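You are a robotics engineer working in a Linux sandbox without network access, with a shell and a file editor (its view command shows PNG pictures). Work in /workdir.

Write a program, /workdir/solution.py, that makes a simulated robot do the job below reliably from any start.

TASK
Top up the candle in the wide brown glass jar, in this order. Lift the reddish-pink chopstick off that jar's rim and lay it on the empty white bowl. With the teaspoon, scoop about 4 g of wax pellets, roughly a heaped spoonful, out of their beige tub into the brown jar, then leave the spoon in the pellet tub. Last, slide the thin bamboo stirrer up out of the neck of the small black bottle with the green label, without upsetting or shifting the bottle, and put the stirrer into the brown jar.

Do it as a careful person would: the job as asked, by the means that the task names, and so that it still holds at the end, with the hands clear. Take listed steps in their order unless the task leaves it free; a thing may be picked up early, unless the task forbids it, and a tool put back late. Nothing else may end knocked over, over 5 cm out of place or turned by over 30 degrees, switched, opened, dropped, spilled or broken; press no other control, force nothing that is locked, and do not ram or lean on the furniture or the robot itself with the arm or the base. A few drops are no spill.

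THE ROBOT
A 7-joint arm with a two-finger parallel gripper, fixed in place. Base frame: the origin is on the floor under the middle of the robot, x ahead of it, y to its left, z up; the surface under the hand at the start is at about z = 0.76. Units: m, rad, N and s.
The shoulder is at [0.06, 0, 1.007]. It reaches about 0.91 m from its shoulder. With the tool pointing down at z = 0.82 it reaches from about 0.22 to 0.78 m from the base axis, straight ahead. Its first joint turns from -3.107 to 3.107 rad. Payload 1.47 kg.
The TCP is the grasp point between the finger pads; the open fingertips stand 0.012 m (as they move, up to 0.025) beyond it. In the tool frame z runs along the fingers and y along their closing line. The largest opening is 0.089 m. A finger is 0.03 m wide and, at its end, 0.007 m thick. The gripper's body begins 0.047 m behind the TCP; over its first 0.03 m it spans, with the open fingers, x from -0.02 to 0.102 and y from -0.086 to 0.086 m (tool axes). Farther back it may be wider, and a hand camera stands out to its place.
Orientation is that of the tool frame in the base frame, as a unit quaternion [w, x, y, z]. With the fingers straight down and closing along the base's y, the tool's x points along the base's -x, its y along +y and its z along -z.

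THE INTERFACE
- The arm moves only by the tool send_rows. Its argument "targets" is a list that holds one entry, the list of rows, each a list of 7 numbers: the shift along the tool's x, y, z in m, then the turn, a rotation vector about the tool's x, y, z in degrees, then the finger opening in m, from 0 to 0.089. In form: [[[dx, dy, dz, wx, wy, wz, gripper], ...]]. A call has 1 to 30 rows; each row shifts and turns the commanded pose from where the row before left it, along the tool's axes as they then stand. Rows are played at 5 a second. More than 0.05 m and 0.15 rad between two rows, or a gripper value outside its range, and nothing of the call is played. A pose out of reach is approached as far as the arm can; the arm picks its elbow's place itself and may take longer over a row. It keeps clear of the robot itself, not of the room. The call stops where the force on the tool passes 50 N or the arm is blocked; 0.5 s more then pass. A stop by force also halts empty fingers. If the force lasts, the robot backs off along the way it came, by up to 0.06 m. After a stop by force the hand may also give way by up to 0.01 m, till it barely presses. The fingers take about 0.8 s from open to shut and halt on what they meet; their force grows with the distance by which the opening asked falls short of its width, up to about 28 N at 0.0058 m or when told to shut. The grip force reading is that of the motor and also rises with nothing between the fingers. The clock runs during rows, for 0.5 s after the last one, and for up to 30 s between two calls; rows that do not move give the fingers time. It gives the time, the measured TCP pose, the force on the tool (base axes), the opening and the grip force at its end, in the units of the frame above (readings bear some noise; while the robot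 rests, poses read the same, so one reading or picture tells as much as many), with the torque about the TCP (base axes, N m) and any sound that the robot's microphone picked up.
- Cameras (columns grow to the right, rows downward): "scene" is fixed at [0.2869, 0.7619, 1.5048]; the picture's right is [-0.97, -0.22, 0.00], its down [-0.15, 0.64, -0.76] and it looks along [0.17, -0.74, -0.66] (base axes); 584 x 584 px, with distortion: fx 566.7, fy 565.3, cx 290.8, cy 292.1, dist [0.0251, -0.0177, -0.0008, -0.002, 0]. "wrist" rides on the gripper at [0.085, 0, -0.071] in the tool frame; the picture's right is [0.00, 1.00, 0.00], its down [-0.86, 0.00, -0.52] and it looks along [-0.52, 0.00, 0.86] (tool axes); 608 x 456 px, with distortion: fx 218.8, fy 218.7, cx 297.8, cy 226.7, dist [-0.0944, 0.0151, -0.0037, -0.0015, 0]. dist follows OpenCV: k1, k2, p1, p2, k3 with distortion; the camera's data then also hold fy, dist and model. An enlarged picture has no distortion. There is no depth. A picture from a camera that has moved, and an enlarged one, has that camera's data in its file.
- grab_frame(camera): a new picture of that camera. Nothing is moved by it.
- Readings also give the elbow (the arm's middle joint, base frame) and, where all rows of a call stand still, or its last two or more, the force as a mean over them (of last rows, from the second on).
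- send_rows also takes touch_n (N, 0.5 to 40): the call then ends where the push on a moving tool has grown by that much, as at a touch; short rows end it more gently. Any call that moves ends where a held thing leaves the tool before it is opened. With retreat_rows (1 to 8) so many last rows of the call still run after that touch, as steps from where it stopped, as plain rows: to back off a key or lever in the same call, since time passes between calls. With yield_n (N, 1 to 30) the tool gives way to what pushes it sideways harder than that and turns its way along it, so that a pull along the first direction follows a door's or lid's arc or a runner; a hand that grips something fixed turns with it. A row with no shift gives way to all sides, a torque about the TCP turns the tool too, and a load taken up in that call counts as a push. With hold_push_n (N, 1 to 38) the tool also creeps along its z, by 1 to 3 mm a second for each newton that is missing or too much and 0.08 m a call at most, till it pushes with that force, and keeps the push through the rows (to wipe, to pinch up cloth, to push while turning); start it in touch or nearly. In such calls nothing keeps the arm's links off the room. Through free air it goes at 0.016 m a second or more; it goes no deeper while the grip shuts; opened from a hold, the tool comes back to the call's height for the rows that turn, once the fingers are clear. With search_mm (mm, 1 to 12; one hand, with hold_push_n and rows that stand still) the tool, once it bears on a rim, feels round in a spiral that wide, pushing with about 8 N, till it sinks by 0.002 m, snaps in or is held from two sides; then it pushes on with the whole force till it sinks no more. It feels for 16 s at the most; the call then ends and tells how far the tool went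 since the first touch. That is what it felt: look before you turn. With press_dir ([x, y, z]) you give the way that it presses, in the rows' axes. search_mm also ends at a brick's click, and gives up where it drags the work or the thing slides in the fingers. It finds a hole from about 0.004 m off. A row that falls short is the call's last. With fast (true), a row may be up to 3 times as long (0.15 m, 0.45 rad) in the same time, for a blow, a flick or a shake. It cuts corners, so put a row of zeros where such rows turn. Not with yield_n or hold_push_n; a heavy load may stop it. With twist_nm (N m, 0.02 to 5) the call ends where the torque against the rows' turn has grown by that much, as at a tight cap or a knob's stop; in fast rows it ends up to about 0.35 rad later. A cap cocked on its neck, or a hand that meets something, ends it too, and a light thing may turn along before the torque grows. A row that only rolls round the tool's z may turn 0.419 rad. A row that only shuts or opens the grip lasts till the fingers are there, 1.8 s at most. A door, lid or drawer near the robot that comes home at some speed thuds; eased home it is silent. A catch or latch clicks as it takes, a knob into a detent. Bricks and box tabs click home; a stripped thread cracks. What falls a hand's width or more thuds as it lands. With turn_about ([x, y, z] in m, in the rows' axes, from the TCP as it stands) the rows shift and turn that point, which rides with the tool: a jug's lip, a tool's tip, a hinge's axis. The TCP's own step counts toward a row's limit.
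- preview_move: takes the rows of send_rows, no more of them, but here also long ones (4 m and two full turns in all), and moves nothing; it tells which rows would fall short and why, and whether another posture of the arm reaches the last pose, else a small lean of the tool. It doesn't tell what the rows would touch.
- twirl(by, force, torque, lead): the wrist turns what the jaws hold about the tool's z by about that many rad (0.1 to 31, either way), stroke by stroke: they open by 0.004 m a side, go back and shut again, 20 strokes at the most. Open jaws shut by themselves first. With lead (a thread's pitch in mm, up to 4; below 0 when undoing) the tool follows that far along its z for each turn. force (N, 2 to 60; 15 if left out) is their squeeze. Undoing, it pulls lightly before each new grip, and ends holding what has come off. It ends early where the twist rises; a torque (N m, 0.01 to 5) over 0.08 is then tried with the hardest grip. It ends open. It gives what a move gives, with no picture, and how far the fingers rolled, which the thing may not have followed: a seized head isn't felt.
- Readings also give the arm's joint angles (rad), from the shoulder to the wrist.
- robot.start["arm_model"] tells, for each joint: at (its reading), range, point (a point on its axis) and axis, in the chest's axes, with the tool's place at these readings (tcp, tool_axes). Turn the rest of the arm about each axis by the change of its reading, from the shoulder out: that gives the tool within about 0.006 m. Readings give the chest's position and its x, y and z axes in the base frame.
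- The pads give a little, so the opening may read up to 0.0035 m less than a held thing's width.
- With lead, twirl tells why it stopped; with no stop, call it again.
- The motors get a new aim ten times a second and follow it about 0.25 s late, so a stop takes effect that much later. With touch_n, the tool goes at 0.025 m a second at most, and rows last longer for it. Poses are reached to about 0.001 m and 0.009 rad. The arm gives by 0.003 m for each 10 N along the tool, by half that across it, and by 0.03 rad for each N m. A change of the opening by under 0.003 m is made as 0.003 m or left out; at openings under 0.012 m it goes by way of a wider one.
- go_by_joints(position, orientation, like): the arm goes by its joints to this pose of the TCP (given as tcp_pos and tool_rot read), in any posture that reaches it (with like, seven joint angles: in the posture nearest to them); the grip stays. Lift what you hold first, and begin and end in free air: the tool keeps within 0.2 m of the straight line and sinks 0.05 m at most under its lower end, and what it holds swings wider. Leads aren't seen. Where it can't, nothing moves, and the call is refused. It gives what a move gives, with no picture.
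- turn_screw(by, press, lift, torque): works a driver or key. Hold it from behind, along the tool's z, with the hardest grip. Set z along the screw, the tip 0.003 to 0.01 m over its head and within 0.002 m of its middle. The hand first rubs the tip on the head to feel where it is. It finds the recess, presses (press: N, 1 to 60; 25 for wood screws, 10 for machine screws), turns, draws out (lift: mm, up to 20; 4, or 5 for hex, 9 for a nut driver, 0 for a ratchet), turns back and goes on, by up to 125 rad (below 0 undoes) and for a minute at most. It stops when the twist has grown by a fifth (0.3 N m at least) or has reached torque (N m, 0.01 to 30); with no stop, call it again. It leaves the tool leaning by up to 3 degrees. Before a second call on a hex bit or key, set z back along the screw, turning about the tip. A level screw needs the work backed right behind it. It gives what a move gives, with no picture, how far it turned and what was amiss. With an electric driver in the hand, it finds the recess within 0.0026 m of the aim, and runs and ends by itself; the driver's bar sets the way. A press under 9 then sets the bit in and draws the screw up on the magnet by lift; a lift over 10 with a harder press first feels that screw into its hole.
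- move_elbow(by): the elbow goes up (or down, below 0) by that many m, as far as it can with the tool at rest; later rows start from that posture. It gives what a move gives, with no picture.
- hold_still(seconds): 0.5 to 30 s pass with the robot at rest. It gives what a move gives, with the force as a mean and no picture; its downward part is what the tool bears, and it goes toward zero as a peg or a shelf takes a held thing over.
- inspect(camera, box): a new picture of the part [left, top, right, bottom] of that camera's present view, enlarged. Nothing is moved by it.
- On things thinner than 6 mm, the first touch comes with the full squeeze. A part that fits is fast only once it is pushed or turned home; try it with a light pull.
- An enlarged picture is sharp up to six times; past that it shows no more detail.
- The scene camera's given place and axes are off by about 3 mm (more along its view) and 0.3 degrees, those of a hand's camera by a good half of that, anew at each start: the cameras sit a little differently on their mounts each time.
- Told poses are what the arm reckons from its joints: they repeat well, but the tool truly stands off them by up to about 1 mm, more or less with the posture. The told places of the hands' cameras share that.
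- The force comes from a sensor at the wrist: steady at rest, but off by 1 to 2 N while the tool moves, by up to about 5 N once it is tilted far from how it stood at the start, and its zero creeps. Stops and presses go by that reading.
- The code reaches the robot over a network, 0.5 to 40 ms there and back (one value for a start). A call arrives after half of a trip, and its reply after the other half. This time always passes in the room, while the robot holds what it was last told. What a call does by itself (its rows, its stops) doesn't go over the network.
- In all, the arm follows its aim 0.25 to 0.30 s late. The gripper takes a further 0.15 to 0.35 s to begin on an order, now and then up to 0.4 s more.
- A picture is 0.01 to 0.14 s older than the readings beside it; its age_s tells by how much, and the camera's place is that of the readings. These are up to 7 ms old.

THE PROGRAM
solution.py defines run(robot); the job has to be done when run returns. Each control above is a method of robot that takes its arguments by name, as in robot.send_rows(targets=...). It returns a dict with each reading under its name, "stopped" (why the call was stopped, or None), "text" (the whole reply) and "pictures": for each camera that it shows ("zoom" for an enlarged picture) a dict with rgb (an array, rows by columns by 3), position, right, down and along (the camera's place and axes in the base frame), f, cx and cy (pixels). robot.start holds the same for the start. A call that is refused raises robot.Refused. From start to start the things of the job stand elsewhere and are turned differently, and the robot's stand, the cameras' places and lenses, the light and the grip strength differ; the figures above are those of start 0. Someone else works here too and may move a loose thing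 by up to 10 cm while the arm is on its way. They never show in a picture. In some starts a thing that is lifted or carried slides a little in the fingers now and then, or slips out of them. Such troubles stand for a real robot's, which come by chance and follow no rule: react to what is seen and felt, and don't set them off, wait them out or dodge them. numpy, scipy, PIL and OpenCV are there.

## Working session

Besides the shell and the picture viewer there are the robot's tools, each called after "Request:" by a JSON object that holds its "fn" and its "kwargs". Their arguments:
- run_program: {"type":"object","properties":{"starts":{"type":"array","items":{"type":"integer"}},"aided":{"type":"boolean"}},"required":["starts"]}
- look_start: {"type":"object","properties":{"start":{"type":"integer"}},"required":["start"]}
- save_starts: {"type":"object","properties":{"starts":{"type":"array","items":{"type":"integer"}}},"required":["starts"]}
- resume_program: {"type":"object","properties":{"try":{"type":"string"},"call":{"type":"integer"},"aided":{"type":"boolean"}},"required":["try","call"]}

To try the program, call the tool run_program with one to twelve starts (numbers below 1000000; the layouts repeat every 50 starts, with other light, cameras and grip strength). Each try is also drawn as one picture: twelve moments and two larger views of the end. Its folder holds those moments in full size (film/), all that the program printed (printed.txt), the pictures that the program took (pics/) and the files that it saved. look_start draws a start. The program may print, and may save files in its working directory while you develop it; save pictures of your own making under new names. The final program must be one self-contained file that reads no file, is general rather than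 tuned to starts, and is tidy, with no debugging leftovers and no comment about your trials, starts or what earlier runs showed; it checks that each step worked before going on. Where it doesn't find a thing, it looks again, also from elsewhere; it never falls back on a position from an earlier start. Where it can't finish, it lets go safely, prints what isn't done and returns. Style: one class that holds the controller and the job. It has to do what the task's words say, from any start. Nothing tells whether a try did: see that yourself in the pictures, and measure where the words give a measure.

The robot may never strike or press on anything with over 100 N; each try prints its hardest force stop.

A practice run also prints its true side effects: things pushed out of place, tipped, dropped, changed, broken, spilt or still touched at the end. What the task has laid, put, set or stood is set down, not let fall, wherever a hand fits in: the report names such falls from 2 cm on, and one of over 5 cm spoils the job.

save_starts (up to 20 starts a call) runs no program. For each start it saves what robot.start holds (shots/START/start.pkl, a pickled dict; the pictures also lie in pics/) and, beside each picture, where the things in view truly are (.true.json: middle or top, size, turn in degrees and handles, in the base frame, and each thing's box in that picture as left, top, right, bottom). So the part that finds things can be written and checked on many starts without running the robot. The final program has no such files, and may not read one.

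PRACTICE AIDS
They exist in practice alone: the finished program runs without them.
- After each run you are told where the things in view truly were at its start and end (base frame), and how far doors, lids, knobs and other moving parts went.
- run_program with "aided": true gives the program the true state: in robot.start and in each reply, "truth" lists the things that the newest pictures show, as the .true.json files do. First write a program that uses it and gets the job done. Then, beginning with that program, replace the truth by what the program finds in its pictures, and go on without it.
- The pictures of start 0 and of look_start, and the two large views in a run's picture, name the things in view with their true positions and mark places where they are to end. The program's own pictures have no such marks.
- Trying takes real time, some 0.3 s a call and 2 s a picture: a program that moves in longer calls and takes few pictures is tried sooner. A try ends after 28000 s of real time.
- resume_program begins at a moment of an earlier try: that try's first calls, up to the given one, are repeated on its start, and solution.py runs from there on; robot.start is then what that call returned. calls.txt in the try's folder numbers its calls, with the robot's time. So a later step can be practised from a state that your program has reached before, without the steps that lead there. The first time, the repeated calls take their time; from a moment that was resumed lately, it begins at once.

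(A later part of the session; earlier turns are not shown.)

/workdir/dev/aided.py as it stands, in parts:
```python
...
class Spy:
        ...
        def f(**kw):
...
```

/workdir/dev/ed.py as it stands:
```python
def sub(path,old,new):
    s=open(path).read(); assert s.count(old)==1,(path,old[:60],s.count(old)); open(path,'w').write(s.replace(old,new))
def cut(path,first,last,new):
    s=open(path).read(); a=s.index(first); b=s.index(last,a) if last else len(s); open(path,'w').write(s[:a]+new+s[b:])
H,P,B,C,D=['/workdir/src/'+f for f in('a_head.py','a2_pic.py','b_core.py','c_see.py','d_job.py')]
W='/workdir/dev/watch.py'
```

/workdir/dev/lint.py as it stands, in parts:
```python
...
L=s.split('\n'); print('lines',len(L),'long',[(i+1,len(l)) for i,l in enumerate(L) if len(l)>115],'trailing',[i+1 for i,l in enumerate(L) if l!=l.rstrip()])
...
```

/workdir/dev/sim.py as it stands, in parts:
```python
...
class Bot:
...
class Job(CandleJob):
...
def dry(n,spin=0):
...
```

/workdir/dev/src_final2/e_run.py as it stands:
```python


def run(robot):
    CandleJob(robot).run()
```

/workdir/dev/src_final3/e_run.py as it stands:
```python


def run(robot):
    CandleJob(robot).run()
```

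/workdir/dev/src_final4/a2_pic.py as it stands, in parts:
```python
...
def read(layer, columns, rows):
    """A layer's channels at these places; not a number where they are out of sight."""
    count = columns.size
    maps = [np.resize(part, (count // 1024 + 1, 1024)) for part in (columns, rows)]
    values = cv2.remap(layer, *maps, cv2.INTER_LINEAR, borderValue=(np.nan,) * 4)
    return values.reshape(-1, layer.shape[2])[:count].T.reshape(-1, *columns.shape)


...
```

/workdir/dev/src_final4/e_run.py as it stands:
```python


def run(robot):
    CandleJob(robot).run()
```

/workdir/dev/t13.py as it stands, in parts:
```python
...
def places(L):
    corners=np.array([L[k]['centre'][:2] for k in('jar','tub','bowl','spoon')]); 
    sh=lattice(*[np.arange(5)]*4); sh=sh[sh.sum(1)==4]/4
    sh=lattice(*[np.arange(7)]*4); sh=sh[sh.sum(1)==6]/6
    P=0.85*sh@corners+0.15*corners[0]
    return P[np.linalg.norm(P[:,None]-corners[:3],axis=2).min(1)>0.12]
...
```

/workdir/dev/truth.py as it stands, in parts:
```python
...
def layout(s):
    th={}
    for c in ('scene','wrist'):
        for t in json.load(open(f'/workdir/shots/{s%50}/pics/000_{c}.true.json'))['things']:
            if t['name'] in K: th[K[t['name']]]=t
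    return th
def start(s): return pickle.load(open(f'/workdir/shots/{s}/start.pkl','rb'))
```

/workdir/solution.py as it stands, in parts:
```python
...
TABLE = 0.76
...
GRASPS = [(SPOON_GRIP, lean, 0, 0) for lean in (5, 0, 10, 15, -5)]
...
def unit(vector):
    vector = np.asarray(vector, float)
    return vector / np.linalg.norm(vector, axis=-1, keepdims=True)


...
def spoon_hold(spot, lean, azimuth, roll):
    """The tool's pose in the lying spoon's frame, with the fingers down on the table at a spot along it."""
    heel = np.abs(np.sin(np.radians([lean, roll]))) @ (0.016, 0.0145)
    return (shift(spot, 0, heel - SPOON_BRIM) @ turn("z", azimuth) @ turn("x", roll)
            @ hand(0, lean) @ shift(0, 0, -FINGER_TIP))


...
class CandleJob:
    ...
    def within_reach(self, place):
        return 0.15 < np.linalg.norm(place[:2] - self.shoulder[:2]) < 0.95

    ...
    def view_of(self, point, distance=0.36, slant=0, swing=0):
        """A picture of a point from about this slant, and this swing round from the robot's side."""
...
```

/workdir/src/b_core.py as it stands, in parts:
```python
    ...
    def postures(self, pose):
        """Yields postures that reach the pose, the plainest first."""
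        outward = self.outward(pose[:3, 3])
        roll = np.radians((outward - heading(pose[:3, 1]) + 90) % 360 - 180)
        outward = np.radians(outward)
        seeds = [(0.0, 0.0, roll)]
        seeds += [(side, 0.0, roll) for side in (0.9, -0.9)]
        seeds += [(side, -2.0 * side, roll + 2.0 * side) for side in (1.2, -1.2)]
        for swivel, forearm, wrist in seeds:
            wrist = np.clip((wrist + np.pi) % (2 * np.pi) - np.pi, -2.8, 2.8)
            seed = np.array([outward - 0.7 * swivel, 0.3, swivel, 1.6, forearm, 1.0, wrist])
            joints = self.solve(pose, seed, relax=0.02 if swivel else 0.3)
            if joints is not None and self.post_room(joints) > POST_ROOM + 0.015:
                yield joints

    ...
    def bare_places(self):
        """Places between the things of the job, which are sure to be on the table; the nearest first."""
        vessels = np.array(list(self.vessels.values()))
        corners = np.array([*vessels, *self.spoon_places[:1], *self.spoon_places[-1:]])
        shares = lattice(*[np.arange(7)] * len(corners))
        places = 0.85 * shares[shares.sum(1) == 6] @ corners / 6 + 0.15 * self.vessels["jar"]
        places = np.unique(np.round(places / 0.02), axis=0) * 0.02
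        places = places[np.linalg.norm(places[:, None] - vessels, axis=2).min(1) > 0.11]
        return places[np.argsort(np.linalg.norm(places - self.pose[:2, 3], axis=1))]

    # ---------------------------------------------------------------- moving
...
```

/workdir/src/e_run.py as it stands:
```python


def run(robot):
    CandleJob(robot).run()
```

```bash
cd /workdir; cp dev/final_4.py solution.py
cp -r src dev/src_topup1
diff dev/src_final4/b_core.py src/b_core.py; cat dev/pv.py | head -30; cat dev/t14.py
```

```text
298,304c298,306
<         """Goes by the joints, with the upper arm upright on the way where it would sweep by the post."""
<         rooms = [self.post_room(posture) for posture in np.linspace(self.joints(), joints, 12)]
<         stations = []
<         if min(rooms) < min(POST_ROOM, rooms[0]):
<             upright = [end - min(end[1], 0) * np.array([0, 1, 0, -1, 0, 0, 0]) for end in (self.joints(), joints)]
<             stations = [(self.chain(posture)[0], posture) for posture in upright]
<         for goal, posture in [*stations, (pose, joints)]:
---
>         """Goes by the joints; the upper arm stands upright to pass the post or to turn the wrist back over."""
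>         ends, stations = np.array([self.joints(), joints]), []
>         rooms = [self.post_room(posture) for posture in np.linspace(*ends, 12)]
>         turned_over = (np.abs(ends[:, 4]) > 2) & (ends[:, 5] < 0)
>         if turned_over[0] and not turned_over[1]:
>             stations = [np.array([end[0], 0, end[2], 1.4, end[4], 0, end[6]]) for end in ends]
>         elif min(rooms) < min(POST_ROOM, rooms[0]):
>             stations = [end - min(end[1], 0) * np.array([0, 1, 0, -1, 0, 0, 0]) for end in ends]
>         for goal, posture in [(self.chain(station)[0], station) for station in stations] + [(pose, joints)]:
import sys,time; sys.path.insert(0,'/workdir/dev')
from data import *; from truth import layout,start,K
exec(''.join(open('/workdir/src/'+f).read() for f in ('a_head.py','a2_pic.py','a3_class.py','b_core.py','c_see.py','d_job.py')))
def shots(cam,S=range(50)):
    for s in S:
        st=start(s); p=dict(st['pictures'][cam]); p['file']=f'/workdir/shots/{s}/pics/000_{cam}.png'
        yield f'{cam}{s}',p,dict(truth=layout(s),tag=cam,tcp_pos=st['tcp_pos'],tool_rot=st['tool_rot'],opening=st['opening'],held=None)
def visible(p,c,m=25):
    u,v=project(p,np.array(c,float)[None]); H,W=p['rgb'].shape[:2]
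    return m<u[0]<W-m and m<v[0]<(H-m if p['f']>300 else 300)
J=CandleJob(type('R',(),{'start':start(0)})())
import functools,re
@functools.cache
def camerr(s): return CandleJob(type('R',(),{'start':start(s)})()).camera_error
def prep(p,e,mask=True):
    p=develop(p); J.reading=e; J.held=None
    s=int(re.search(r'(?:start|shots/)(\d+)',p['file']).group(1))
    if 'scene' not in p['file'] and s<50: p['position']=p['position']+J.measured_pose()[:3,:3]@camerr(s)
    if mask and (p['f']<300): J.blank_hand(p)
    return p
def bench(lab):
    s=int(''.join(c for c in lab.split(':')[0].split('start')[-1] if c.isdigit())); sc=start(s%50)['pictures']['scene']
    return np.array(sc['position'])+np.array(sc['along'])*(TABLE-sc['position'][2])/sc['along'][2]
import warnings; warnings.simplefilter('ignore')
def true_ends(t,name):
    T=t[name]; c=np.array(T['centre']); L=STICKS[name][0]
    if name=='chopstick': d=turn('z',T['yaw'])[:3,0]
    else:
        o=[turn('z',T['yaw'])[:3,:3]@np.array([s*np.cos(np.radians(T['tilt'])),0,np.sin(np.radians(abs(T['tilt'])))]) for s in(1,-1)]
        d=max(o,key=lambda d:d[:2]@(c[:2]-np.array(t['bottle']['centre'][:2])))
import sim,pv; from sim import *
import collections,os
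rng=np.random.default_rng(int(sys.argv[1])); cnt=collections.Counter()
class R(Job):
    def find(s,name):
        if name!='spoon': return Job.find(s,name)
        s.view_of((*s.true[:2],TABLE),0.36); s.spoon=lying(s.true); s.spoon_places.append(s.true[:2]); s.disturbed=True
    def press_spoon(s,o):
        Job.press_spoon(s,o); return 0.003 if s.belly else 0.011
    def grip_spoon(s,o,op):
        r=Job.grip_spoon(s,o,op); s.msg+=f' {r}'
        if r[3]: s.belly=not s.belly
        return r
    def release(s):
        if s.held=='spoon': s.true=place_of(s.pose@inverse(s.hold))
        Job.release(s)
for it in range(int(sys.argv[2])):
    n=rng.integers(50); L=layout(n); b=Bot(start(n)); j=R(b); b.j=j; j.L=L; j.msg=''; j.spin=0
    j.move_chopstick(); j.msg=''
    home=np.array(L['spoon']['centre'][:2]); j.spoon_places.append(home)
    while True:
        c=home+rng.uniform()*(j.vessels['tub']-home)*rng.integers(2)+rng.uniform(0,.1)*unit(rng.normal(size=2)); yaw=L['spoon']['yaw']+rng.uniform(-180,180)
        f=lying((*c,yaw))@shift(.047,0,0); room=j.clearance([f],j.shape_of('spoon'),('table',))
        inside=min(np.linalg.norm(apply(f,j.shape_of('spoon'))[:,:2]-v,axis=1).min() for v in j.vessels.values())<0.052
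        if 0.002<room<float(os.environ.get("ROOM",9)) and not inside and np.linalg.norm(c-(.06,0))>.17: break
    j.true=place_of(f); j.belly=bel=bool(rng.integers(2)); t0=time.time()
    try: j.add_pellets(); ok='ok' if not j.belly else 'BELLY'
    except RuntimeError as e: ok=str(e)
    cnt[ok]+=1
    if ok!="ok" or time.time()-t0>8 or len(sys.argv)>3: print(n,f'room {room:.3f} r {np.linalg.norm(c-(.06,0)):.2f} belly {bel} t{time.time()-t0:.0f}',ok,j.msg[:150],flush=True)
print(cnt)
```

```bash
cd /workdir/dev; cat > t16.py <<'EOF'
import sim; from sim import *
import io,contextlib
old=Bot.go_by_joints
def go(s,position,orientation,like):
    if abs(like[4])>2 and like[5]<0: s.j.msg+=f' OVER({s.tag},{s.j.held})'
    return old(s,position,orientation,like)
Bot.go_by_joints=go
bad=0
for n in eval(sys.argv[1]):
    with contextlib.redirect_stdout(io.StringIO()) as f: j=dry(n,*map(int,sys.argv[2:]))
    if 'OVER' in j.msg or 'FAIL' in j.msg or 'AIR' in j.msg: print(f.getvalue().strip()[:260]); bad+=1
print('flagged',bad)
EOF
export OMP_NUM_THREADS=1; (python3 t16.py 'range(25)' > /tmp/a.txt &  python3 t16.py 'range(25,50)' > /tmp/b.txt; wait); cat /tmp/a.txt /tmp/b.txt
```

```text
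3 go 0.130 sweep 0.121 x0 rows 0.212  short 0 j2 -1.36 low 0.92 tilt 51 top 1.30 n31 t1 ch:low88/0 sp:AIR64/0 sp:AIR57/0 sp:AIR24/0 st:low40/0
5 go 0.128 sweep 0.128 x0 rows 0.128  short 0 j2 -0.48 low 0.92 tilt 51 top 1.18 n27 t1 ch:AIR102/0 ch:AIR87/0 ch:AIR72/0 ch:AIR118/0 sp:low128/0 sp:low57/0 sp:low24/0 st:low25/0
20 go 0.126 sweep 0.126 x0 rows 0.130  short 0 j2 -1.00 low 0.93 tilt 52 top 1.19 n31 t1 ch:low102/0 sp:low132/0 sp:low57/0 sp:AIR24/0 st:low32/0
21 go 0.141 sweep 0.113 x0 rows 0.148  short 0 j2 -0.91 low 0.92 tilt 51 top 1.31 n32 t1 ch:AIR118/0 ch:AIR103/0 ch:low88/0 sp:low21/0 sp:low63/0 sp:low24/0 st:low31/0
23 go 0.141 sweep 0.141 x0 rows 0.139  short 0 j2 -0.75 low 0.92 tilt 57 top 1.18 n27 t2 ch:AIR121/0 ch:AIR106/0 ch:AIR125/0 sp:low146/0 sp:low63/0 sp:low24/0 st:low36/0
flagged 5
26 go 0.147 sweep 0.147 x0 rows 0.124  short 0 j2 -0.48 low 0.92 tilt 51 top 1.18 n28 t5 ch:AIR125/0 sp:AIR59/0 sp:low40/0 sp:low24/0 st:low25/0
27 go 0.229 sweep 0.229 x0 rows 0.225  short 0 j2 -0.91 low 0.93 tilt 51 top 1.18 n27 t1 ch:AIR103/0 ch:AIR88/0 ch:AIR74/0 ch:AIR121/0 sp:low156/0 sp:low63/0 sp:low24/0 st:low32/0
28 go 0.128 sweep 0.128 x0 rows 0.159  short 0 j2 -1.45 low 0.92 tilt 51 top 1.19 n29 t1 ch:low102/0 sp:low23/0 sp:low63/0 sp:AIR24/0 st:low42/0
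33 go 0.128 sweep 0.128 x0 rows 0.160  short 0 j2 -0.97 low 0.92 tilt 51 top 1.18 n27 t3 ch:AIR135/0 sp:low185/0 sp:low63/0 sp:low24/0 st:low24/0
35 go 0.147 sweep 0.147 x0 rows 0.188  short 0 j2 -0.56 low 0.92 tilt 51 top 1.18 n27 t4 ch:AIR103/0 ch:AIR88/0 ch:AIR74/0 ch:AIR59/0 ch:AIR106/0 sp:low22/0 sp:low45/0 sp:low24/0 st:low25/0
36 go 0.129 sweep 0.129 x0 rows 0.115 after spoon short 0 j2 -1.49 low 0.92 tilt 51 top 1.26 n34 t1 ch:low88/0 sp:low80/0 sp:AIR63/0 sp:AIR24/0 st:low40/0
39 go 0.128 sweep 0.128 x0 rows 0.170  short 0 j2 -0.78 low 0.92 tilt 51 top 1.18 n27 t2 ch:AIR72/0 ch:AIR118/0 sp:low212/0 sp:low63/0 sp:low24/0 st:low25/0
42 go 0.130 sweep 0.130 x0 rows 0.130  short 0 j2 -0.59 low 0.93 tilt 51 top 1.18 n28 t2 ch:AIR88/0 ch:AIR74/0 ch:AIR59/0 ch:AIR106/0 sp:AIR147/0 sp:low57/0 sp:low28/0 st:low36/0
46 go 0.129 sweep 0.129 x0 rows 0.129  short 0 j2 -1.08 low 0.92 tilt 51 top 1.20 n29 t2 ch:AIR73/0 ch:low119/0 sp:AIR104/0 sp:low63/0 sp:low24/0 st:low42/0
flagged 9
```

```bash
cd /workdir/dev; export OMP_NUM_THREADS=1
(ROOM=0.03 timeout 250 python3 t14.py 1 60 | tail -1 > /tmp/a.txt &  timeout 250 python3 t14.py 2 60 | tail -1 > /tmp/b.txt; wait); echo before; cat /tmp/a.txt /tmp/b.txt
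cd /workdir; cp dev/src_final4/b_core.py src/b_core.py; python3 - <<'EOF'
exec(open('dev/ed.py').read())
sub(B,'''        seeds = [(0.0, 0.0, roll)]
        seeds += [(side, 0.0, roll) for side in (0.9, -0.9)]
        seeds += [(side, -2.0 * side, roll + 2.0 * side) for side in (1.2, -1.2)]
        for swivel, forearm, wrist in seeds:
            wrist = np.clip((wrist + np.pi) % (2 * np.pi) - np.pi, -2.8, 2.8)
            seed = np.array([outward - 0.7 * swivel, 0.3, swivel, 1.6, forearm, 1.0, wrist])
''','''        for swivel in (0.0, 0.9, -0.9):
            seed = np.array([outward - 0.7 * swivel, 0.3, swivel, 1.6, 0.0, 1.0, np.clip(roll, -2.8, 2.8)])
''')
sub(B,'''        """Places between the things of the job, which are sure to be on the table; the nearest first."""
''','''        """Places between the things of the job, so on the table; first those near where the spoon first lay."""
''')
sub(B,'''        return places[np.argsort(np.linalg.norm(places - self.pose[:2, 3], axis=1))]
''','''        home = [*self.spoon_places, self.pose[:2, 3]][0]
        return places[np.argsort(np.linalg.norm(places - home, axis=1))]
''')
EOF
cd dev; (ROOM=0.03 timeout 250 python3 t14.py 1 60 | tail -1 > /tmp/a.txt &  timeout 250 python3 t14.py 2 60 | tail -1 > /tmp/b.txt; wait); echo after; cat /tmp/a.txt /tmp/b.txt
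```

```text
before
Counter({'ok': 55, "the spoon can't be reached": 5})
Counter({'ok': 60})
after
Counter({'ok': 55, "the spoon can't be reached": 5})
Counter({'ok': 60})
```

```bash
cd /workdir/dev; export OMP_NUM_THREADS=1; (python3 t16.py 'range(25)' > /tmp/a2.txt &  python3 t16.py 'range(25,50)' > /tmp/b2.txt; wait); cat /tmp/a2.txt /tmp/b2.txt | cut -c1-220
```

```text
3 go 0.130 sweep 0.121 x0 rows 0.212  short 0 j2 -1.36 low 0.92 tilt 51 top 1.30 n31 t1 ch:low88/0 sp:AIR64/0 sp:AIR57/0 sp:AIR24/0 st:low40/0
5 go 0.128 sweep 0.128 x0 rows 0.128  short 0 j2 -0.48 low 0.92 tilt 51 top 1.18 n27 t1 ch:AIR102/0 ch:AIR87/0 ch:AIR72/0 ch:AIR118/0 sp:low128/0 sp:low57/0 sp:low24/0 st:low25/0
20 go 0.126 sweep 0.126 x0 rows 0.130  short 0 j2 -1.00 low 0.93 tilt 52 top 1.19 n31 t1 ch:low102/0 sp:low132/0 sp:low57/0 sp:AIR24/0 st:low32/0
21 go 0.141 sweep 0.113 x0 rows 0.148  short 0 j2 -0.91 low 0.92 tilt 51 top 1.31 n32 t1 ch:AIR118/0 ch:AIR103/0 ch:low88/0 sp:low21/0 sp:low63/0 sp:low24/0 st:low31/0
23 go 0.141 sweep 0.141 x0 rows 0.139  short 0 j2 -0.75 low 0.92 tilt 57 top 1.18 n27 t2 ch:AIR121/0 ch:AIR106/0 ch:AIR125/0 sp:low146/0 sp:low63/0 sp:low24/0 st:low36/0
flagged 5
26 go 0.147 sweep 0.147 x0 rows 0.124  short 0 j2 -0.48 low 0.92 tilt 51 top 1.18 n28 t3 ch:AIR125/0 sp:AIR59/0 sp:low40/0 sp:low24/0 st:low25/0
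27 go 0.229 sweep 0.229 x0 rows 0.225  short 0 j2 -0.91 low 0.93 tilt 51 top 1.18 n27 t1 ch:AIR103/0 ch:AIR88/0 ch:AIR74/0 ch:AIR121/0 sp:low156/0 sp:low63/0 sp:low24/0 st:low32/0
28 go 0.128 sweep 0.128 x0 rows 0.159  short 0 j2 -1.45 low 0.92 tilt 51 top 1.19 n29 t1 ch:low102/0 sp:low23/0 sp:low63/0 sp:AIR24/0 st:low42/0
33 go 0.128 sweep 0.128 x0 rows 0.160  short 0 j2 -0.97 low 0.92 tilt 51 top 1.18 n27 t2 ch:AIR135/0 sp:low185/0 sp:low63/0 sp:low24/0 st:low24/0
35 go 0.147 sweep 0.147 x0 rows 0.188  short 0 j2 -0.56 low 0.92 tilt 51 top 1.18 n27 t3 ch:AIR103/0 ch:AIR88/0 ch:AIR74/0 ch:AIR59/0 ch:AIR106/0 sp:low22/0 sp:low45/0 sp:low24/0 st:low25/0
36 go 0.129 sweep 0.129 x0 rows 0.115 after spoon short 0 j2 -1.49 low 0.92 tilt 51 top 1.26 n34 t1 ch:low88/0 sp:low80/0 sp:AIR63/0 sp:AIR24/0 st:low40/0
39 go 0.128 sweep 0.128 x0 rows 0.170  short 0 j2 -0.78 low 0.92 tilt 51 top 1.18 n27 t1 ch:AIR72/0 ch:AIR118/0 sp:low212/0 sp:low63/0 sp:low24/0 st:low25/0
42 go 0.130 sweep 0.130 x0 rows 0.130  short 0 j2 -0.59 low 0.93 tilt 51 top 1.18 n28 t1 ch:AIR88/0 ch:AIR74/0 ch:AIR59/0 ch:AIR106/0 sp:AIR147/0 sp:low57/0 sp:low28/0 st:low36/0
46 go 0.129 sweep 0.129 x0 rows 0.129  short 0 j2 -1.08 low 0.92 tilt 51 top 1.20 n29 t1 ch:AIR73/0 ch:low119/0 sp:AIR104/0 sp:low63/0 sp:low24/0 st:low42/0
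flagged 9
```

```bash
cd /workdir/dev; export OMP_NUM_THREADS=1; cat > t17.py <<'EOF'
import sim; from sim import *
import collections
rng=np.random.default_rng(0); cnt=collections.Counter()
for it in range(400):
    n=rng.integers(50); b=Bot(start(n)); j=Job(b); b.j=j; j.L=layout(n); j.msg=''
    if it%2: j.held='spoon'; j.hold=spoon_hold(*GRASPS[0]); j.grip=0.0
    c=np.array(j.L[rng.choice(['spoon','tub','jar','bowl','bottle'])]['centre'][:2])+rng.uniform(0,.2)*unit(rng.normal(size=2))
    if not j.within_reach(c): continue
    d,sl,sw=[(.36,0,0),(.36,10,30),(.36,20,-30),(.33,12,50),(.3,42,40),(.34,30,-60)][rng.integers(6)]
    try: j.view_of((*c,TABLE),d,sl,sw); q=b.q; cnt['over' if abs(q[4])>2 and q[5]<0 else 'ok']+=1
    except RuntimeError as e: cnt[str(e)]+=1; print(n,np.round(c,2),j.held,d,sl,sw)
print(cnt)
EOF
python3 t17.py; cd /workdir; dev/build.sh src/e_run.py; python3 dev/lint.py; cp solution.py dev/final_5.py; rm -rf dev/src_final5; cp -r src dev/src_final5; diff dev/final_4.py solution.py
```

```text
Counter({'ok': 396})
unused ['__init__']
never read set() undefined attr set()
undefined set()
lines 1539 long [] trailing []
blank [] [91, 179]
55a56,59
> # Grams in the jar under which a heaped spoonful has failed, and under which it needs topping up.
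> TOO_FEW = 1.6
> ENOUGH = 3.0
> 
81a86
> SHED = [(-0.009, 0.017, 42), (-0.005, 0.045, 0)]
595,600c600,601
<         seeds = [(0.0, 0.0, roll)]
<         seeds += [(side, 0.0, roll) for side in (0.9, -0.9)]
<         seeds += [(side, -2.0 * side, roll + 2.0 * side) for side in (1.2, -1.2)]
<         for swivel, forearm, wrist in seeds:
<             wrist = np.clip((wrist + np.pi) % (2 * np.pi) - np.pi, -2.8, 2.8)
<             seed = np.array([outward - 0.7 * swivel, 0.3, swivel, 1.6, forearm, 1.0, wrist])
---
>         for swivel in (0.0, 0.9, -0.9):
>             seed = np.array([outward - 0.7 * swivel, 0.3, swivel, 1.6, 0.0, 1.0, np.clip(roll, -2.8, 2.8)])
716c717
<         """Places between the things of the job, which are sure to be on the table; the nearest first."""
---
>         """Places between the things of the job, so on the table; first those near where the spoon first lay."""
723c724,725
<         return places[np.argsort(np.linalg.norm(places - self.pose[:2, 3], axis=1))]
---
>         home = [*self.spoon_places, self.pose[:2, 3]][0]
>         return places[np.argsort(np.linalg.norm(places - home, axis=1))]
1106,1107c1108,1109
<     def pellets_in_jar(self):
<         """Tells whether a spoonful has arrived; the area gives its weight only roughly."""
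---
>     def grams_in_jar(self):
>         """A rough weight of the pellets in the jar, by the area that they cover."""
1109c1111
<         return (len(self.pile) - WICK_AREA) / AREA_PER_GRAM > 1.6
---
>         return (len(self.pile) - WICK_AREA) / AREA_PER_GRAM
1342,1343c1344,1345
<     def scoop(self):
<         """Fills the spoon; returns the way of tipping it that the arm can reach from here."""
---
>     def scoop(self, heaped):
>         """Fills the spoon, shedding half unless heaped; returns a way of tipping it that is within reach."""
1352c1354
<             stations = self.in_tub(azimuth, SCOOP)
---
>             stations = self.in_tub(azimuth, SCOOP if heaped else SCOOP + SHED)
1370,1374c1372,1373
<     def add_pellets(self):
<         if not self.held:
<             self.find("jar")
<         if self.poured and self.pellets_in_jar():
<             return
---
>     def add_spoonful(self, heaped):
>         """Returns the grams that then show in the jar."""
1378,1379c1377,1386
<         self.pour(self.scoop())
<         if not self.pellets_in_jar():
---
>         self.pour(self.scoop(heaped))
>         return self.grams_in_jar()
> 
>     def add_pellets(self):
>         if not self.held:
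>             self.find("jar")
>         grams = self.grams_in_jar() if self.poured else 0.0
>         if grams < TOO_FEW:
>             grams = self.add_spoonful(heaped=True)
>         if grams < TOO_FEW:
1381a1389,1390
>         if grams < ENOUGH:
>             self.add_spoonful(heaped=False)
```

Request:
{"fn": "run_program", "kwargs": {"starts": [6040,6000,6002,6003,6006,6007,6008,6012,6015,6017,6019,6022]}}

```text
start 6040: the program ran to its end; ended at 199 s after 128 calls; force stops 0; side effects: none; picture: runs/042_start6040/film.png
truly, at the start (base frame, m): rosewood chopstick middle [0.284, 0.652, 0.843], turned 168.0 degrees; weighing bowl middle [0.461, 0.531, 0.788], turned 11.0 degrees; teaspoon middle [0.149, 0.341, 0.767], turned 68.0 degrees; wax pellet tub middle [0.102, 0.505, 0.804], turned 106.0 degrees; amber candle jar middle [0.307, 0.659, 0.817], turned 0.0 degrees; bamboo stirrer middle [0.085, 0.812, 0.838], turned 168.0 degrees; oil bottle middle [0.079, 0.813, 0.79], turned -12.0 degrees; lighter key middle [-0.262, 0.575, 0.78], slid to -0.0 (shut 0.0, open 0.004)
truly, at the end (base frame, m): rosewood chopstick middle [0.458, 0.522, 0.82], turned -105.0 degrees; weighing bowl middle [0.461, 0.531, 0.788], turned 12.0 degrees; teaspoon middle [0.094, 0.484, 0.84], turned 71.0 degrees; wax pellet tub middle [0.102, 0.505, 0.804], turned 106.0 degrees; amber candle jar middle [0.307, 0.659, 0.817], turned 0.0 degrees; bamboo stirrer middle [0.311, 0.675, 0.812], turned -176.0 degrees; oil bottle middle [0.078, 0.813, 0.79], turned -11.0 degrees; rose petal middle [0.201, 0.612, 0.763], turned 101.0 degrees; rose petal middle [0.196, 0.579, 0.763], turned 98.0 degrees; rose petal middle [0.195, 0.621, 0.763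], turned 10.0 degrees; rose petal middle [0.202, 0.637, 0.763], turned 33.0 degrees; rose petal middle [0.182, 0.594, 0.763], turned 96.0 degrees; rose bud middle [0.225, 0.701, 0.765], turned 11.0 degrees; rose bud middle [0.238, 0.71, 0.765], turned 12.0 degrees; rose bud middle [0.214, 0.706, 0.766], turned -165.0 degrees; dark chopstick middle [0.262, 0.841, 0.851], turned 135.0 degrees
truly, parts that move: lighter key slides from 0 (shut) to 4 (open) mm: -0 at the start, -0 to -0 on the way, -0 at the end; right table drawer slides from 0 (shut) to 320 (open) mm: 0 at the start, 0 to 0 on the way, 0 at the end
The job is done.

start 6000: the program ran to its end; ended at 209 s after 131 calls; force stops 0; side effects: none; picture: runs/042_start6000/film.png
truly, at the start (base frame, m): rosewood chopstick middle [0.602, -0.034, 0.843], turned 77.0 degrees; weighing bowl middle [0.556, -0.205, 0.788], turned -90.0 degrees; teaspoon middle [0.247, 0.289, 0.767], turned -102.0 degrees; wax pellet tub middle [0.419, 0.1, 0.804], turned -124.0 degrees; amber candle jar middle [0.609, -0.057, 0.817], turned -90.0 degrees; bamboo stirrer middle [0.762, 0.164, 0.838], turned 78.0 degrees; oil bottle middle [0.763, 0.17, 0.79], turned -102.0 degrees
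truly, at the end (base frame, m): rosewood chopstick middle [0.545, -0.205, 0.82], turned 180.0 degrees; weighing bowl middle [0.556, -0.205, 0.788], turned -90.0 degrees; teaspoon middle [0.399, 0.101, 0.839], turned -5.0 degrees; wax pellet tub middle [0.42, 0.098, 0.804], turned -123.0 degrees; amber candle jar middle [0.609, -0.057, 0.817], turned -90.0 degrees; bamboo stirrer middle [0.619, -0.052, 0.812], turned 141.0 degrees; oil bottle middle [0.763, 0.17, 0.79], turned -102.0 degrees; rose petal middle [0.562, 0.049, 0.763], turned 11.0 degrees; rose petal middle [0.529, 0.054, 0.763], turned 8.0 degrees; rose petal middle [0.571, 0.055, 0.763], turned -80.0 degrees; rose petal middle [0.587, 0.048, 0.763], turned -57.0 degrees; rose petal middle [0.544, 0.068, 0.763], turned 6.0 degrees; rose bud middle [0.651, 0.024, 0.765], turned -79.0 degrees; rose bud middle [0.66, 0.012, 0.765], turned -78.0 degrees; rose bud middle [0.656, 0.035, 0.766], turned 105.0 degrees; dark chopstick middle [0.791, -0.012, 0.851], turned 45.0 degrees
The job is done.

start 6002: the program ran to its end; ended at 201 s after 128 calls; force stops 0; side effects: none; picture: runs/042_start6002/film.png
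truly, at the start (base frame, m): rosewood chopstick middle [0.234, 0.652, 0.843], turned 168.0 degrees; weighing bowl middle [0.429, 0.581, 0.788], turned 132.0 degrees; teaspoon middle [0.035, 0.518, 0.767], turned -30.0 degrees; wax pellet tub middle [0.22, 0.429, 0.804], turned 151.0 degrees; amber candle jar middle [0.257, 0.659, 0.817], turned 0.0 degrees; bamboo stirrer middle [0.035, 0.812, 0.838], turned 168.0 degrees; oil bottle middle [0.029, 0.813, 0.79], turned -12.0 degrees
truly, at the end (base frame, m): rosewood chopstick middle [0.432, 0.57, 0.82], turned -90.0 degrees; weighing bowl middle [0.429, 0.581, 0.788], turned 132.0 degrees; teaspoon middle [0.214, 0.41, 0.839], turned 74.0 degrees; wax pellet tub middle [0.22, 0.429, 0.804], turned 151.0 degrees; amber candle jar middle [0.257, 0.659, 0.817], turned 0.0 degrees; bamboo stirrer middle [0.26, 0.673, 0.812], turned -172.0 degrees; oil bottle middle [0.029, 0.813, 0.79], turned -12.0 degrees; rose petal middle [0.151, 0.612, 0.763], turned 101.0 degrees; rose petal middle [0.146, 0.579, 0.763], turned 98.0 degrees; rose petal middle [0.145, 0.621, 0.763], turned 10.0 degrees; rose petal middle [0.152, 0.637, 0.763], turned 33.0 degrees; rose petal middle [0.132, 0.594, 0.763], turned 96.0 degrees; rose bud middle [0.175, 0.701, 0.765], turned 11.0 degrees; rose bud middle [0.188, 0.71, 0.765], turned 12.0 degrees; rose bud middle [0.164, 0.706, 0.766], turned -165.0 degrees; dark chopstick middle [0.212, 0.841, 0.851], turned 135.0 degrees
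The job is done.

start 6003: the program ran to its end; ended at 213 s after 133 calls; force stops 0; side effects: none; picture: runs/042_start6003/film.png
truly, at the start (base frame, m): rosewood chopstick middle [0.602, -0.234, 0.843], turned 77.0 degrees; weighing bowl middle [0.471, -0.427, 0.788], turned 142.0 degrees; teaspoon middle [0.377, -0.222, 0.767], turned 94.0 degrees; wax pellet tub middle [0.299, -0.039, 0.804], turned 161.0 degrees; amber candle jar middle [0.609, -0.257, 0.817], turned -90.0 degrees; bamboo stirrer middle [0.762, -0.036, 0.838], turned 78.0 degrees; oil bottle middle [0.763, -0.03, 0.79], turned -102.0 degrees; rose petal middle [0.529, -0.146, 0.763], turned 8.0 degrees; rose petal middle [0.544, -0.132, 0.763], turned 6.0 degrees; rose petal middle [0.564, -0.159, 0.763], turned -119.0 degrees; rose petal middle [0.562, -0.151, 0.763], turned 11.0 degrees; rose petal middle [0.571, -0.145, 0.763], turned -80.0 degrees; rose petal middle [0.587, -0.152, 0.763], turned -57.0 degrees; rose petal middle [0.621, -0.193, 0.762], turned 7.0 degrees
truly, at the end (base frame, m): rosewood chopstick middle [0.459, -0.425, 0.82], turned 165.0 degrees; weighing bowl middle [0.471, -0.427, 0.788], turned 142.0 degrees; teaspoon middle [0.279, -0.03, 0.839], turned -24.0 degrees; wax pellet tub middle [0.299, -0.04, 0.804], turned 161.0 degrees; amber candle jar middle [0.609, -0.257, 0.817], turned -90.0 degrees; bamboo stirrer middle [0.619, -0.255, 0.811], turned -98.0 degrees; oil bottle middle [0.763, -0.03, 0.79], turned -102.0 degrees; rose petal middle [0.564, -0.159, 0.763], turned -119.0 degrees; rose petal middle [0.562, -0.151, 0.763], turned 11.0 degrees; rose petal middle [0.529, -0.146, 0.763], turned 8.0 degrees; rose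 petal middle [0.571, -0.145, 0.763], turned -80.0 degrees; rose petal middle [0.587, -0.152, 0.763], turned -57.0 degrees; rose petal middle [0.621, -0.193, 0.762], turned 7.0 degrees; rose petal middle [0.544, -0.132, 0.763], turned 6.0 degrees; rose bud middle [0.651, -0.176, 0.765], turned -79.0 degrees; rose bud middle [0.66, -0.188, 0.765], turned -78.0 degrees
truly, parts that move: lighter key slides from 0 (shut) to 4 (open) mm: -0 at the start, -0 to -0 on the way, -0 at the end
The job is done.

start 6006: the program ran to its end; ended at 274 s after 173 calls; force stops 0; side effects: none; picture: runs/042_start6006/film.png
truly, at the start (base frame, m): rosewood chopstick middle [0.602, -0.234, 0.843], turned 77.0 degrees; weighing bowl middle [0.544, -0.45, 0.788], turned 144.0 degrees; teaspoon middle [0.257, -0.18, 0.767], turned -97.0 degrees; wax pellet tub middle [0.346, -0.366, 0.804], turned -129.0 degrees; amber candle jar middle [0.609, -0.257, 0.817], turned -90.0 degrees; bamboo stirrer middle [0.762, -0.036, 0.838], turned 78.0 degrees; oil bottle middle [0.763, -0.03, 0.79], turned -102.0 degrees
truly, at the end (base frame, m): rosewood chopstick middle [0.531, -0.45, 0.82], turned 180.0 degrees; weighing bowl middle [0.544, -0.45, 0.788], turned 144.0 degrees; teaspoon middle [0.325, -0.355, 0.838], turned -24.0 degrees; wax pellet tub middle [0.346, -0.366, 0.804], turned -129.0 degrees; amber candle jar middle [0.609, -0.257, 0.817], turned -90.0 degrees; bamboo stirrer middle [0.614, -0.254, 0.811], turned -90.0 degrees; oil bottle middle [0.763, -0.029, 0.79], turned -102.0 degrees; rose petal middle [0.562, -0.151, 0.763], turned 11.0 degrees; rose petal middle [0.529, -0.146, 0.763], turned 8.0 degrees; rose petal middle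 [0.571, -0.145, 0.763], turned -80.0 degrees; rose petal middle [0.587, -0.152, 0.763], turned -57.0 degrees; rose petal middle [0.621, -0.193, 0.762], turned 7.0 degrees; rose petal middle [0.544, -0.132, 0.763], turned 6.0 degrees; rose bud middle [0.651, -0.176, 0.765], turned -79.0 degrees; rose bud middle [0.66, -0.188, 0.765], turned -78.0 degrees; rose bud middle [0.656, -0.165, 0.766], turned 105.0 degrees
Trying to spoon the pellets into the jar: the spoon was moved.
The job is done.

start 6007: the program ran to its end; ended at 221 s after 131 calls; force stops 0; side effects: none; picture: runs/042_start6007/film.png
truly, at the start (base frame, m): rosewood chopstick middle [0.602, -0.334, 0.843], turned 77.0 degrees; weighing bowl middle [0.681, -0.502, 0.788], turned -95.0 degrees; teaspoon middle [0.468, -0.061, 0.767], turned 172.0 degrees; wax pellet tub middle [0.402, -0.308, 0.804], turned -61.0 degrees; amber candle jar middle [0.609, -0.357, 0.817], turned -90.0 degrees; bamboo stirrer middle [0.762, -0.136, 0.838], turned 78.0 degrees; oil bottle middle [0.763, -0.13, 0.79], turned -102.0 degrees; rose petal middle [0.529, -0.246, 0.763], turned 8.0 degrees; rose petal middle [0.562, -0.251, 0.763], turned 11.0 degrees; rose petal middle [0.571, -0.245, 0.763], turned -80.0 degrees; rose petal middle [0.587, -0.252, 0.763], turned -57.0 degrees; rose petal middle [0.624, -0.159, 0.763], turned -102.0 degrees; star anise middle [0.644, -0.141, 0.765], turned -102.0 degrees; star anise middle [0.654, -0.157, 0.768], turned -59.0 degrees; rose bud middle [0.672, -0.255, 0.769], turned 39.0 degrees; star anise middle [0.657, -0.132, 0.765], turned -106.0 degrees
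truly, at the end (base frame, m): rosewood chopstick middle [0.669, -0.507, 0.82], turned -165.0 degrees; weighing bowl middle [0.681, -0.502, 0.788], turned -94.0 degrees; teaspoon middle [0.384, -0.295, 0.839], turned -33.0 degrees; wax pellet tub middle [0.403, -0.308, 0.804], turned -61.0 degrees; amber candle jar middle [0.609, -0.357, 0.817], turned -90.0 degrees; bamboo stirrer middle [0.616, -0.37, 0.812], turned -170.0 degrees; oil bottle middle [0.763, -0.13, 0.79], turned -102.0 degrees; rose petal middle [0.562, -0.251, 0.763], turned 11.0 degrees; rose petal middle [0.529, -0.246, 0.763], turned 8.0 degrees; rose petal middle [0.571, -0.245, 0.763], turned -80.0 degrees; rose petal middle [0.587, -0.252, 0.763], turned -57.0 degrees; rose petal middle [0.544, -0.232, 0.763], turned 6.0 degrees; rose bud middle [0.651, -0.276, 0.765], turned -79.0 degrees; rose bud middle [0.66, -0.288, 0.765], turned -78.0 degrees; rose bud middle [0.656, -0.265, 0.766], turned 105.0 degrees; dark chopstick middle [0.791, -0.312, 0.851], turned 45.0 degrees
truly, parts that move: lighter key slides from 0 (shut) to 4 (open) mm: -0 at the start, -0 to -0 on the way, -0 at the end
The job is done.

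start 6008: the program ran to its end; ended at 262 s after 170 calls; force stops 0; side effects: none; picture: runs/042_start6008/film.png
truly, at the start (base frame, m): rosewood chopstick middle [0.602, 0.066, 0.843], turned 77.0 degrees; weighing bowl middle [0.717, -0.146, 0.788], turned -114.0 degrees; teaspoon middle [0.446, 0.024, 0.767], turned -99.0 degrees; wax pellet tub middle [0.388, -0.155, 0.804], turned -102.0 degrees; amber candle jar middle [0.609, 0.043, 0.817], turned -90.0 degrees; bamboo stirrer middle [0.762, 0.264, 0.838], turned 78.0 degrees; oil bottle middle [0.763, 0.27, 0.79], turned -102.0 degrees; rose petal middle [0.529, 0.154, 0.763], turned 8.0 degrees; rose petal middle [0.624, 0.241, 0.763], turned -102.0 degrees; rose petal middle [0.587, 0.148, 0.763], turned -57.0 degrees; star anise middle [0.644, 0.259, 0.765], turned -102.0 degrees; star anise middle [0.654, 0.243, 0.768], turned -59.0 degrees; star anise middle [0.657, 0.268, 0.765], turned -106.0 degrees; star anise middle [0.659, 0.282, 0.767], turned -73.0 degrees; star anise middle [0.669, 0.259, 0.768], turned -99.0 degrees; star anise middle [0.674, 0.245, 0.769], turned -75.0 degrees
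truly, at the end (base frame, m): rosewood chopstick middle [0.705, -0.155, 0.82], turned -150.0 degrees; weighing bowl middle [0.717, -0.146, 0.788], turned -115.0 degrees; teaspoon middle [0.366, -0.158, 0.84], turned 5.0 degrees; wax pellet tub middle [0.388, -0.155, 0.804], turned -102.0 degrees; amber candle jar middle [0.609, 0.043, 0.817], turned -90.0 degrees; bamboo stirrer middle [0.616, 0.038, 0.811], turned 78.0 degrees; oil bottle middle [0.764, 0.27, 0.79], turned -103.0 degrees; rose petal middle [0.562, 0.149, 0.763], turned 11.0 degrees; rose petal middle [0.529, 0.154, 0.763], turned 8.0 degrees; rose petal middle [0.587, 0.148, 0.763], turned -57.0 degrees; rose petal middle [0.571, 0.155, 0.763], turned -80.0 degrees; rose petal middle [0.544, 0.168, 0.763], turned 6.0 degrees; rose bud middle [0.651, 0.124, 0.765], turned -79.0 degrees; rose bud middle [0.66, 0.112, 0.765], turned -78.0 degrees; dark chopstick middle [0.791, 0.088, 0.851], turned 45.0 degrees; rose bud middle [0.656, 0.135, 0.766], turned 105.0 degrees
Trying to spoon the pellets into the jar: the spoon was moved.
The job is done.

start 6012: the program ran to its end; ended at 205 s after 128 calls; force stops 0; side effects: none; picture: runs/042_start6012/film.png
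truly, at the start (base frame, m): rosewood chopstick middle [0.602, -0.334, 0.843], turned 77.0 degrees; weighing bowl middle [0.551, -0.527, 0.788], turned 1.0 degrees; teaspoon middle [0.394, -0.162, 0.767], turned -63.0 degrees; wax pellet tub middle [0.314, -0.454, 0.804], turned 137.0 degrees; amber candle jar middle [0.609, -0.357, 0.817], turned -90.0 degrees; bamboo stirrer middle [0.762, -0.136, 0.838], turned 78.0 degrees; oil bottle middle [0.763, -0.13, 0.79], turned -102.0 degrees; rose petal middle [0.529, -0.246, 0.763], turned 8.0 degrees
truly, at the end (base frame, m): rosewood chopstick middle [0.53, -0.522, 0.82], turned 165.0 degrees; weighing bowl middle [0.551, -0.527, 0.788], turned 0.0 degrees; teaspoon middle [0.297, -0.442, 0.839], turned -32.0 degrees; wax pellet tub middle [0.314, -0.455, 0.804], turned 137.0 degrees; amber candle jar middle [0.609, -0.357, 0.817], turned -90.0 degrees; bamboo stirrer middle [0.616, -0.355, 0.811], turned -100.0 degrees; oil bottle middle [0.763, -0.129, 0.79], turned -102.0 degrees; rose petal middle [0.562, -0.251, 0.763], turned 11.0 degrees; rose petal middle [0.529, -0.246, 0.763], turned 8.0 degrees; rose petal middle [0.571, -0.245, 0.763], turned -80.0 degrees; rose petal middle [0.587, -0.252, 0.763], turned -57.0 degrees; rose petal middle [0.544, -0.232, 0.763], turned 6.0 degrees; rose bud middle [0.651, -0.276, 0.765], turned -79.0 degrees; rose bud middle [0.66, -0.288, 0.765], turned -78.0 degrees; rose bud middle [0.656, -0.265, 0.766], turned 105.0 degrees; dark chopstick middle [0.791, -0.312, 0.851], turned 45.0 degrees
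The job is done.

start 6015: the program ran to its end; ended at 201 s after 128 calls; force stops 0; side effects: none; picture: runs/042_start6015/film.png
truly, at the start (base frame, m): rosewood chopstick middle [0.234, 0.702, 0.843], turned 168.0 degrees; weighing bowl middle [0.418, 0.635, 0.788], turned 75.0 degrees; teaspoon middle [0.048, 0.348, 0.767], turned 2.0 degrees; wax pellet tub middle [0.257, 0.403, 0.804], turned 84.0 degrees; amber candle jar middle [0.257, 0.709, 0.817], turned 0.0 degrees; bamboo stirrer middle [0.035, 0.862, 0.838], turned 168.0 degrees; oil bottle middle [0.029, 0.863, 0.79], turned -12.0 degrees
truly, at the end (base frame, m): rosewood chopstick middle [0.42, 0.622, 0.82], turned -90.0 degrees; weighing bowl middle [0.418, 0.635, 0.788], turned 75.0 degrees; teaspoon middle [0.254, 0.383, 0.839], turned 75.0 degrees; wax pellet tub middle [0.259, 0.404, 0.804], turned 85.0 degrees; amber candle jar middle [0.257, 0.709, 0.817], turned 0.0 degrees; bamboo stirrer middle [0.261, 0.723, 0.812], turned -176.0 degrees; oil bottle middle [0.029, 0.863, 0.79], turned -12.0 degrees; rose petal middle [0.151, 0.662, 0.763], turned 101.0 degrees; rose petal middle [0.146, 0.629, 0.763], turned 98.0 degrees; rose petal middle [0.145, 0.671, 0.763], turned 10.0 degrees; rose petal middle [0.152, 0.687, 0.763], turned 33.0 degrees; rose petal middle [0.132, 0.644, 0.763], turned 96.0 degrees; rose bud middle [0.175, 0.751, 0.765], turned 11.0 degrees; rose bud middle [0.188, 0.76, 0.765], turned 12.0 degrees; rose bud middle [0.164, 0.756, 0.766], turned -165.0 degrees; dark chopstick middle [0.212, 0.891, 0.851], turned 135.0 degrees
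The job is done.

start 6017: the program ran to its end; ended at 204 s after 130 calls; force stops 0; side effects: none; picture: runs/042_start6017/film.png
truly, at the start (base frame, m): rosewood chopstick middle [0.697, 0.296, 0.843], turned 123.0 degrees; weighing bowl middle [0.795, 0.103, 0.788], turned -131.0 degrees; teaspoon middle [0.236, 0.31, 0.767], turned -53.0 degrees; wax pellet tub middle [0.484, 0.056, 0.804], turned 67.0 degrees; amber candle jar middle [0.719, 0.285, 0.817], turned -45.0 degrees; bamboo stirrer middle [0.67, 0.549, 0.838], turned 123.0 degrees; oil bottle middle [0.666, 0.554, 0.79], turned -57.0 degrees
truly, at the end (base frame, m): rosewood chopstick middle [0.786, 0.09, 0.82], turned -135.0 degrees; weighing bowl middle [0.795, 0.103, 0.788], turned -131.0 degrees; teaspoon middle [0.463, 0.046, 0.839], turned 24.0 degrees; wax pellet tub middle [0.486, 0.055, 0.804], turned 67.0 degrees; amber candle jar middle [0.719, 0.285, 0.817], turned -45.0 degrees; bamboo stirrer middle [0.718, 0.292, 0.811], turned -27.0 degrees; oil bottle middle [0.666, 0.554, 0.79], turned -57.0 degrees; rose petal middle [0.61, 0.326, 0.763], turned 56.0 degrees; rose petal middle [0.583, 0.306, 0.763], turned 53.0 degrees; rose petal middle [0.613, 0.337, 0.763], turned -35.0 degrees; rose petal middle [0.628, 0.343, 0.763], turned -12.0 degrees; rose petal middle [0.584, 0.326, 0.763], turned 51.0 degrees; rose bud middle [0.691, 0.372, 0.765], turned -34.0 degrees; rose bud middle [0.705, 0.369, 0.765], turned -33.0 degrees; rose bud middle [0.686, 0.383, 0.766], turned 150.0 degrees; dark chopstick middle [0.815, 0.445, 0.851], turned 90.0 degrees
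truly, parts that move: lighter key slides from 0 (shut) to 4 (open) mm: -0 at the start, -0 to -0 on the way, -0 at the end
The job is done.

start 6019: the program ran to its end; ended at 205 s after 131 calls; force stops 0; side effects: none; picture: runs/042_start6019/film.png
truly, at the start (base frame, m): rosewood chopstick middle [0.652, -0.234, 0.843], turned 78.0 degrees; weighing bowl middle [0.617, -0.419, 0.788], turned -115.0 degrees; teaspoon middle [0.352, 0.047, 0.767], turned 0.0 degrees; wax pellet tub middle [0.475, -0.177, 0.804], turned 107.0 degrees; amber candle jar middle [0.659, -0.257, 0.817], turned -90.0 degrees; bamboo stirrer middle [0.812, -0.035, 0.838], turned 78.0 degrees; oil bottle middle [0.813, -0.029, 0.79], turned -102.0 degrees
truly, at the end (base frame, m): rosewood chopstick middle [0.608, -0.419, 0.82], turned -180.0 degrees; weighing bowl middle [0.617, -0.419, 0.788], turned -115.0 degrees; teaspoon middle [0.454, -0.168, 0.839], turned -22.0 degrees; wax pellet tub middle [0.475, -0.177, 0.804], turned 107.0 degrees; amber candle jar middle [0.659, -0.257, 0.817], turned -90.0 degrees; bamboo stirrer middle [0.656, -0.264, 0.811], turned 5.0 degrees; oil bottle middle [0.813, -0.029, 0.79], turned -102.0 degrees; rose petal middle [0.614, -0.159, 0.763], turned -119.0 degrees; rose petal middle [0.612, -0.151, 0.763], turned 11.0 degrees; rose petal middle [0.579, -0.146, 0.763], turned 8.0 degrees; rose petal middle [0.621, -0.145, 0.763], turned -80.0 degrees; rose petal middle [0.637, -0.152, 0.763], turned -57.0 degrees; rose petal middle [0.671, -0.192, 0.762], turned 7.0 degrees; rose petal middle [0.594, -0.132, 0.763], turned 6.0 degrees; rose bud middle [0.701, -0.175, 0.765], turned -79.0 degrees; rose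 bud middle [0.71, -0.188, 0.765], turned -78.0 degrees
truly, parts that move: lighter key slides from 0 (shut) to 4 (open) mm: -0 at the start, -0 to -0 on the way, -0 at the end
The job is done.

start 6022: the program ran to its end; ended at 198 s after 125 calls; force stops 0; side effects: none; picture: runs/042_start6022/film.png
truly, at the start (base frame, m): rosewood chopstick middle [0.602, -0.134, 0.843], turned 77.0 degrees; weighing bowl middle [0.714, -0.328, 0.788], turned 98.0 degrees; teaspoon middle [0.396, 0.104, 0.767], turned -45.0 degrees; wax pellet tub middle [0.377, -0.304, 0.804], turned -37.0 degrees; amber candle jar middle [0.609, -0.157, 0.817], turned -90.0 degrees; bamboo stirrer middle [0.762, 0.064, 0.838], turned 78.0 degrees; oil bottle middle [0.763, 0.07, 0.79], turned -102.0 degrees; rose petal middle [0.529, -0.046, 0.763], turned 8.0 degrees; rose petal middle [0.562, -0.051, 0.763], turned 11.0 degrees; rose petal middle [0.587, -0.052, 0.763], turned -57.0 degrees; rose petal middle [0.624, 0.041, 0.763], turned -102.0 degrees
truly, at the end (base frame, m): rosewood chopstick middle [0.701, -0.332, 0.82], turned -165.0 degrees; weighing bowl middle [0.714, -0.328, 0.788], turned 98.0 degrees; teaspoon middle [0.357, -0.299, 0.839], turned -13.0 degrees; wax pellet tub middle [0.378, -0.305, 0.804], turned -37.0 degrees; amber candle jar middle [0.609, -0.157, 0.817], turned -90.0 degrees; bamboo stirrer middle [0.621, -0.161, 0.812], turned 96.0 degrees; oil bottle middle [0.763, 0.07, 0.79], turned -102.0 degrees; rose petal middle [0.562, -0.051, 0.763], turned 11.0 degrees; rose petal middle [0.529, -0.046, 0.763], turned 8.0 degrees; rose petal middle [0.571, -0.045, 0.763], turned -80.0 degrees; rose petal middle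 [0.587, -0.052, 0.763], turned -57.0 degrees; rose petal middle [0.544, -0.032, 0.763], turned 6.0 degrees; rose bud middle [0.651, -0.076, 0.765], turned -79.0 degrees; rose bud middle [0.66, -0.088, 0.765], turned -78.0 degrees; rose bud middle [0.656, -0.065, 0.766], turned 105.0 degrees; dark chopstick middle [0.791, -0.112, 0.851], turned 45.0 degrees
The job is done.
```

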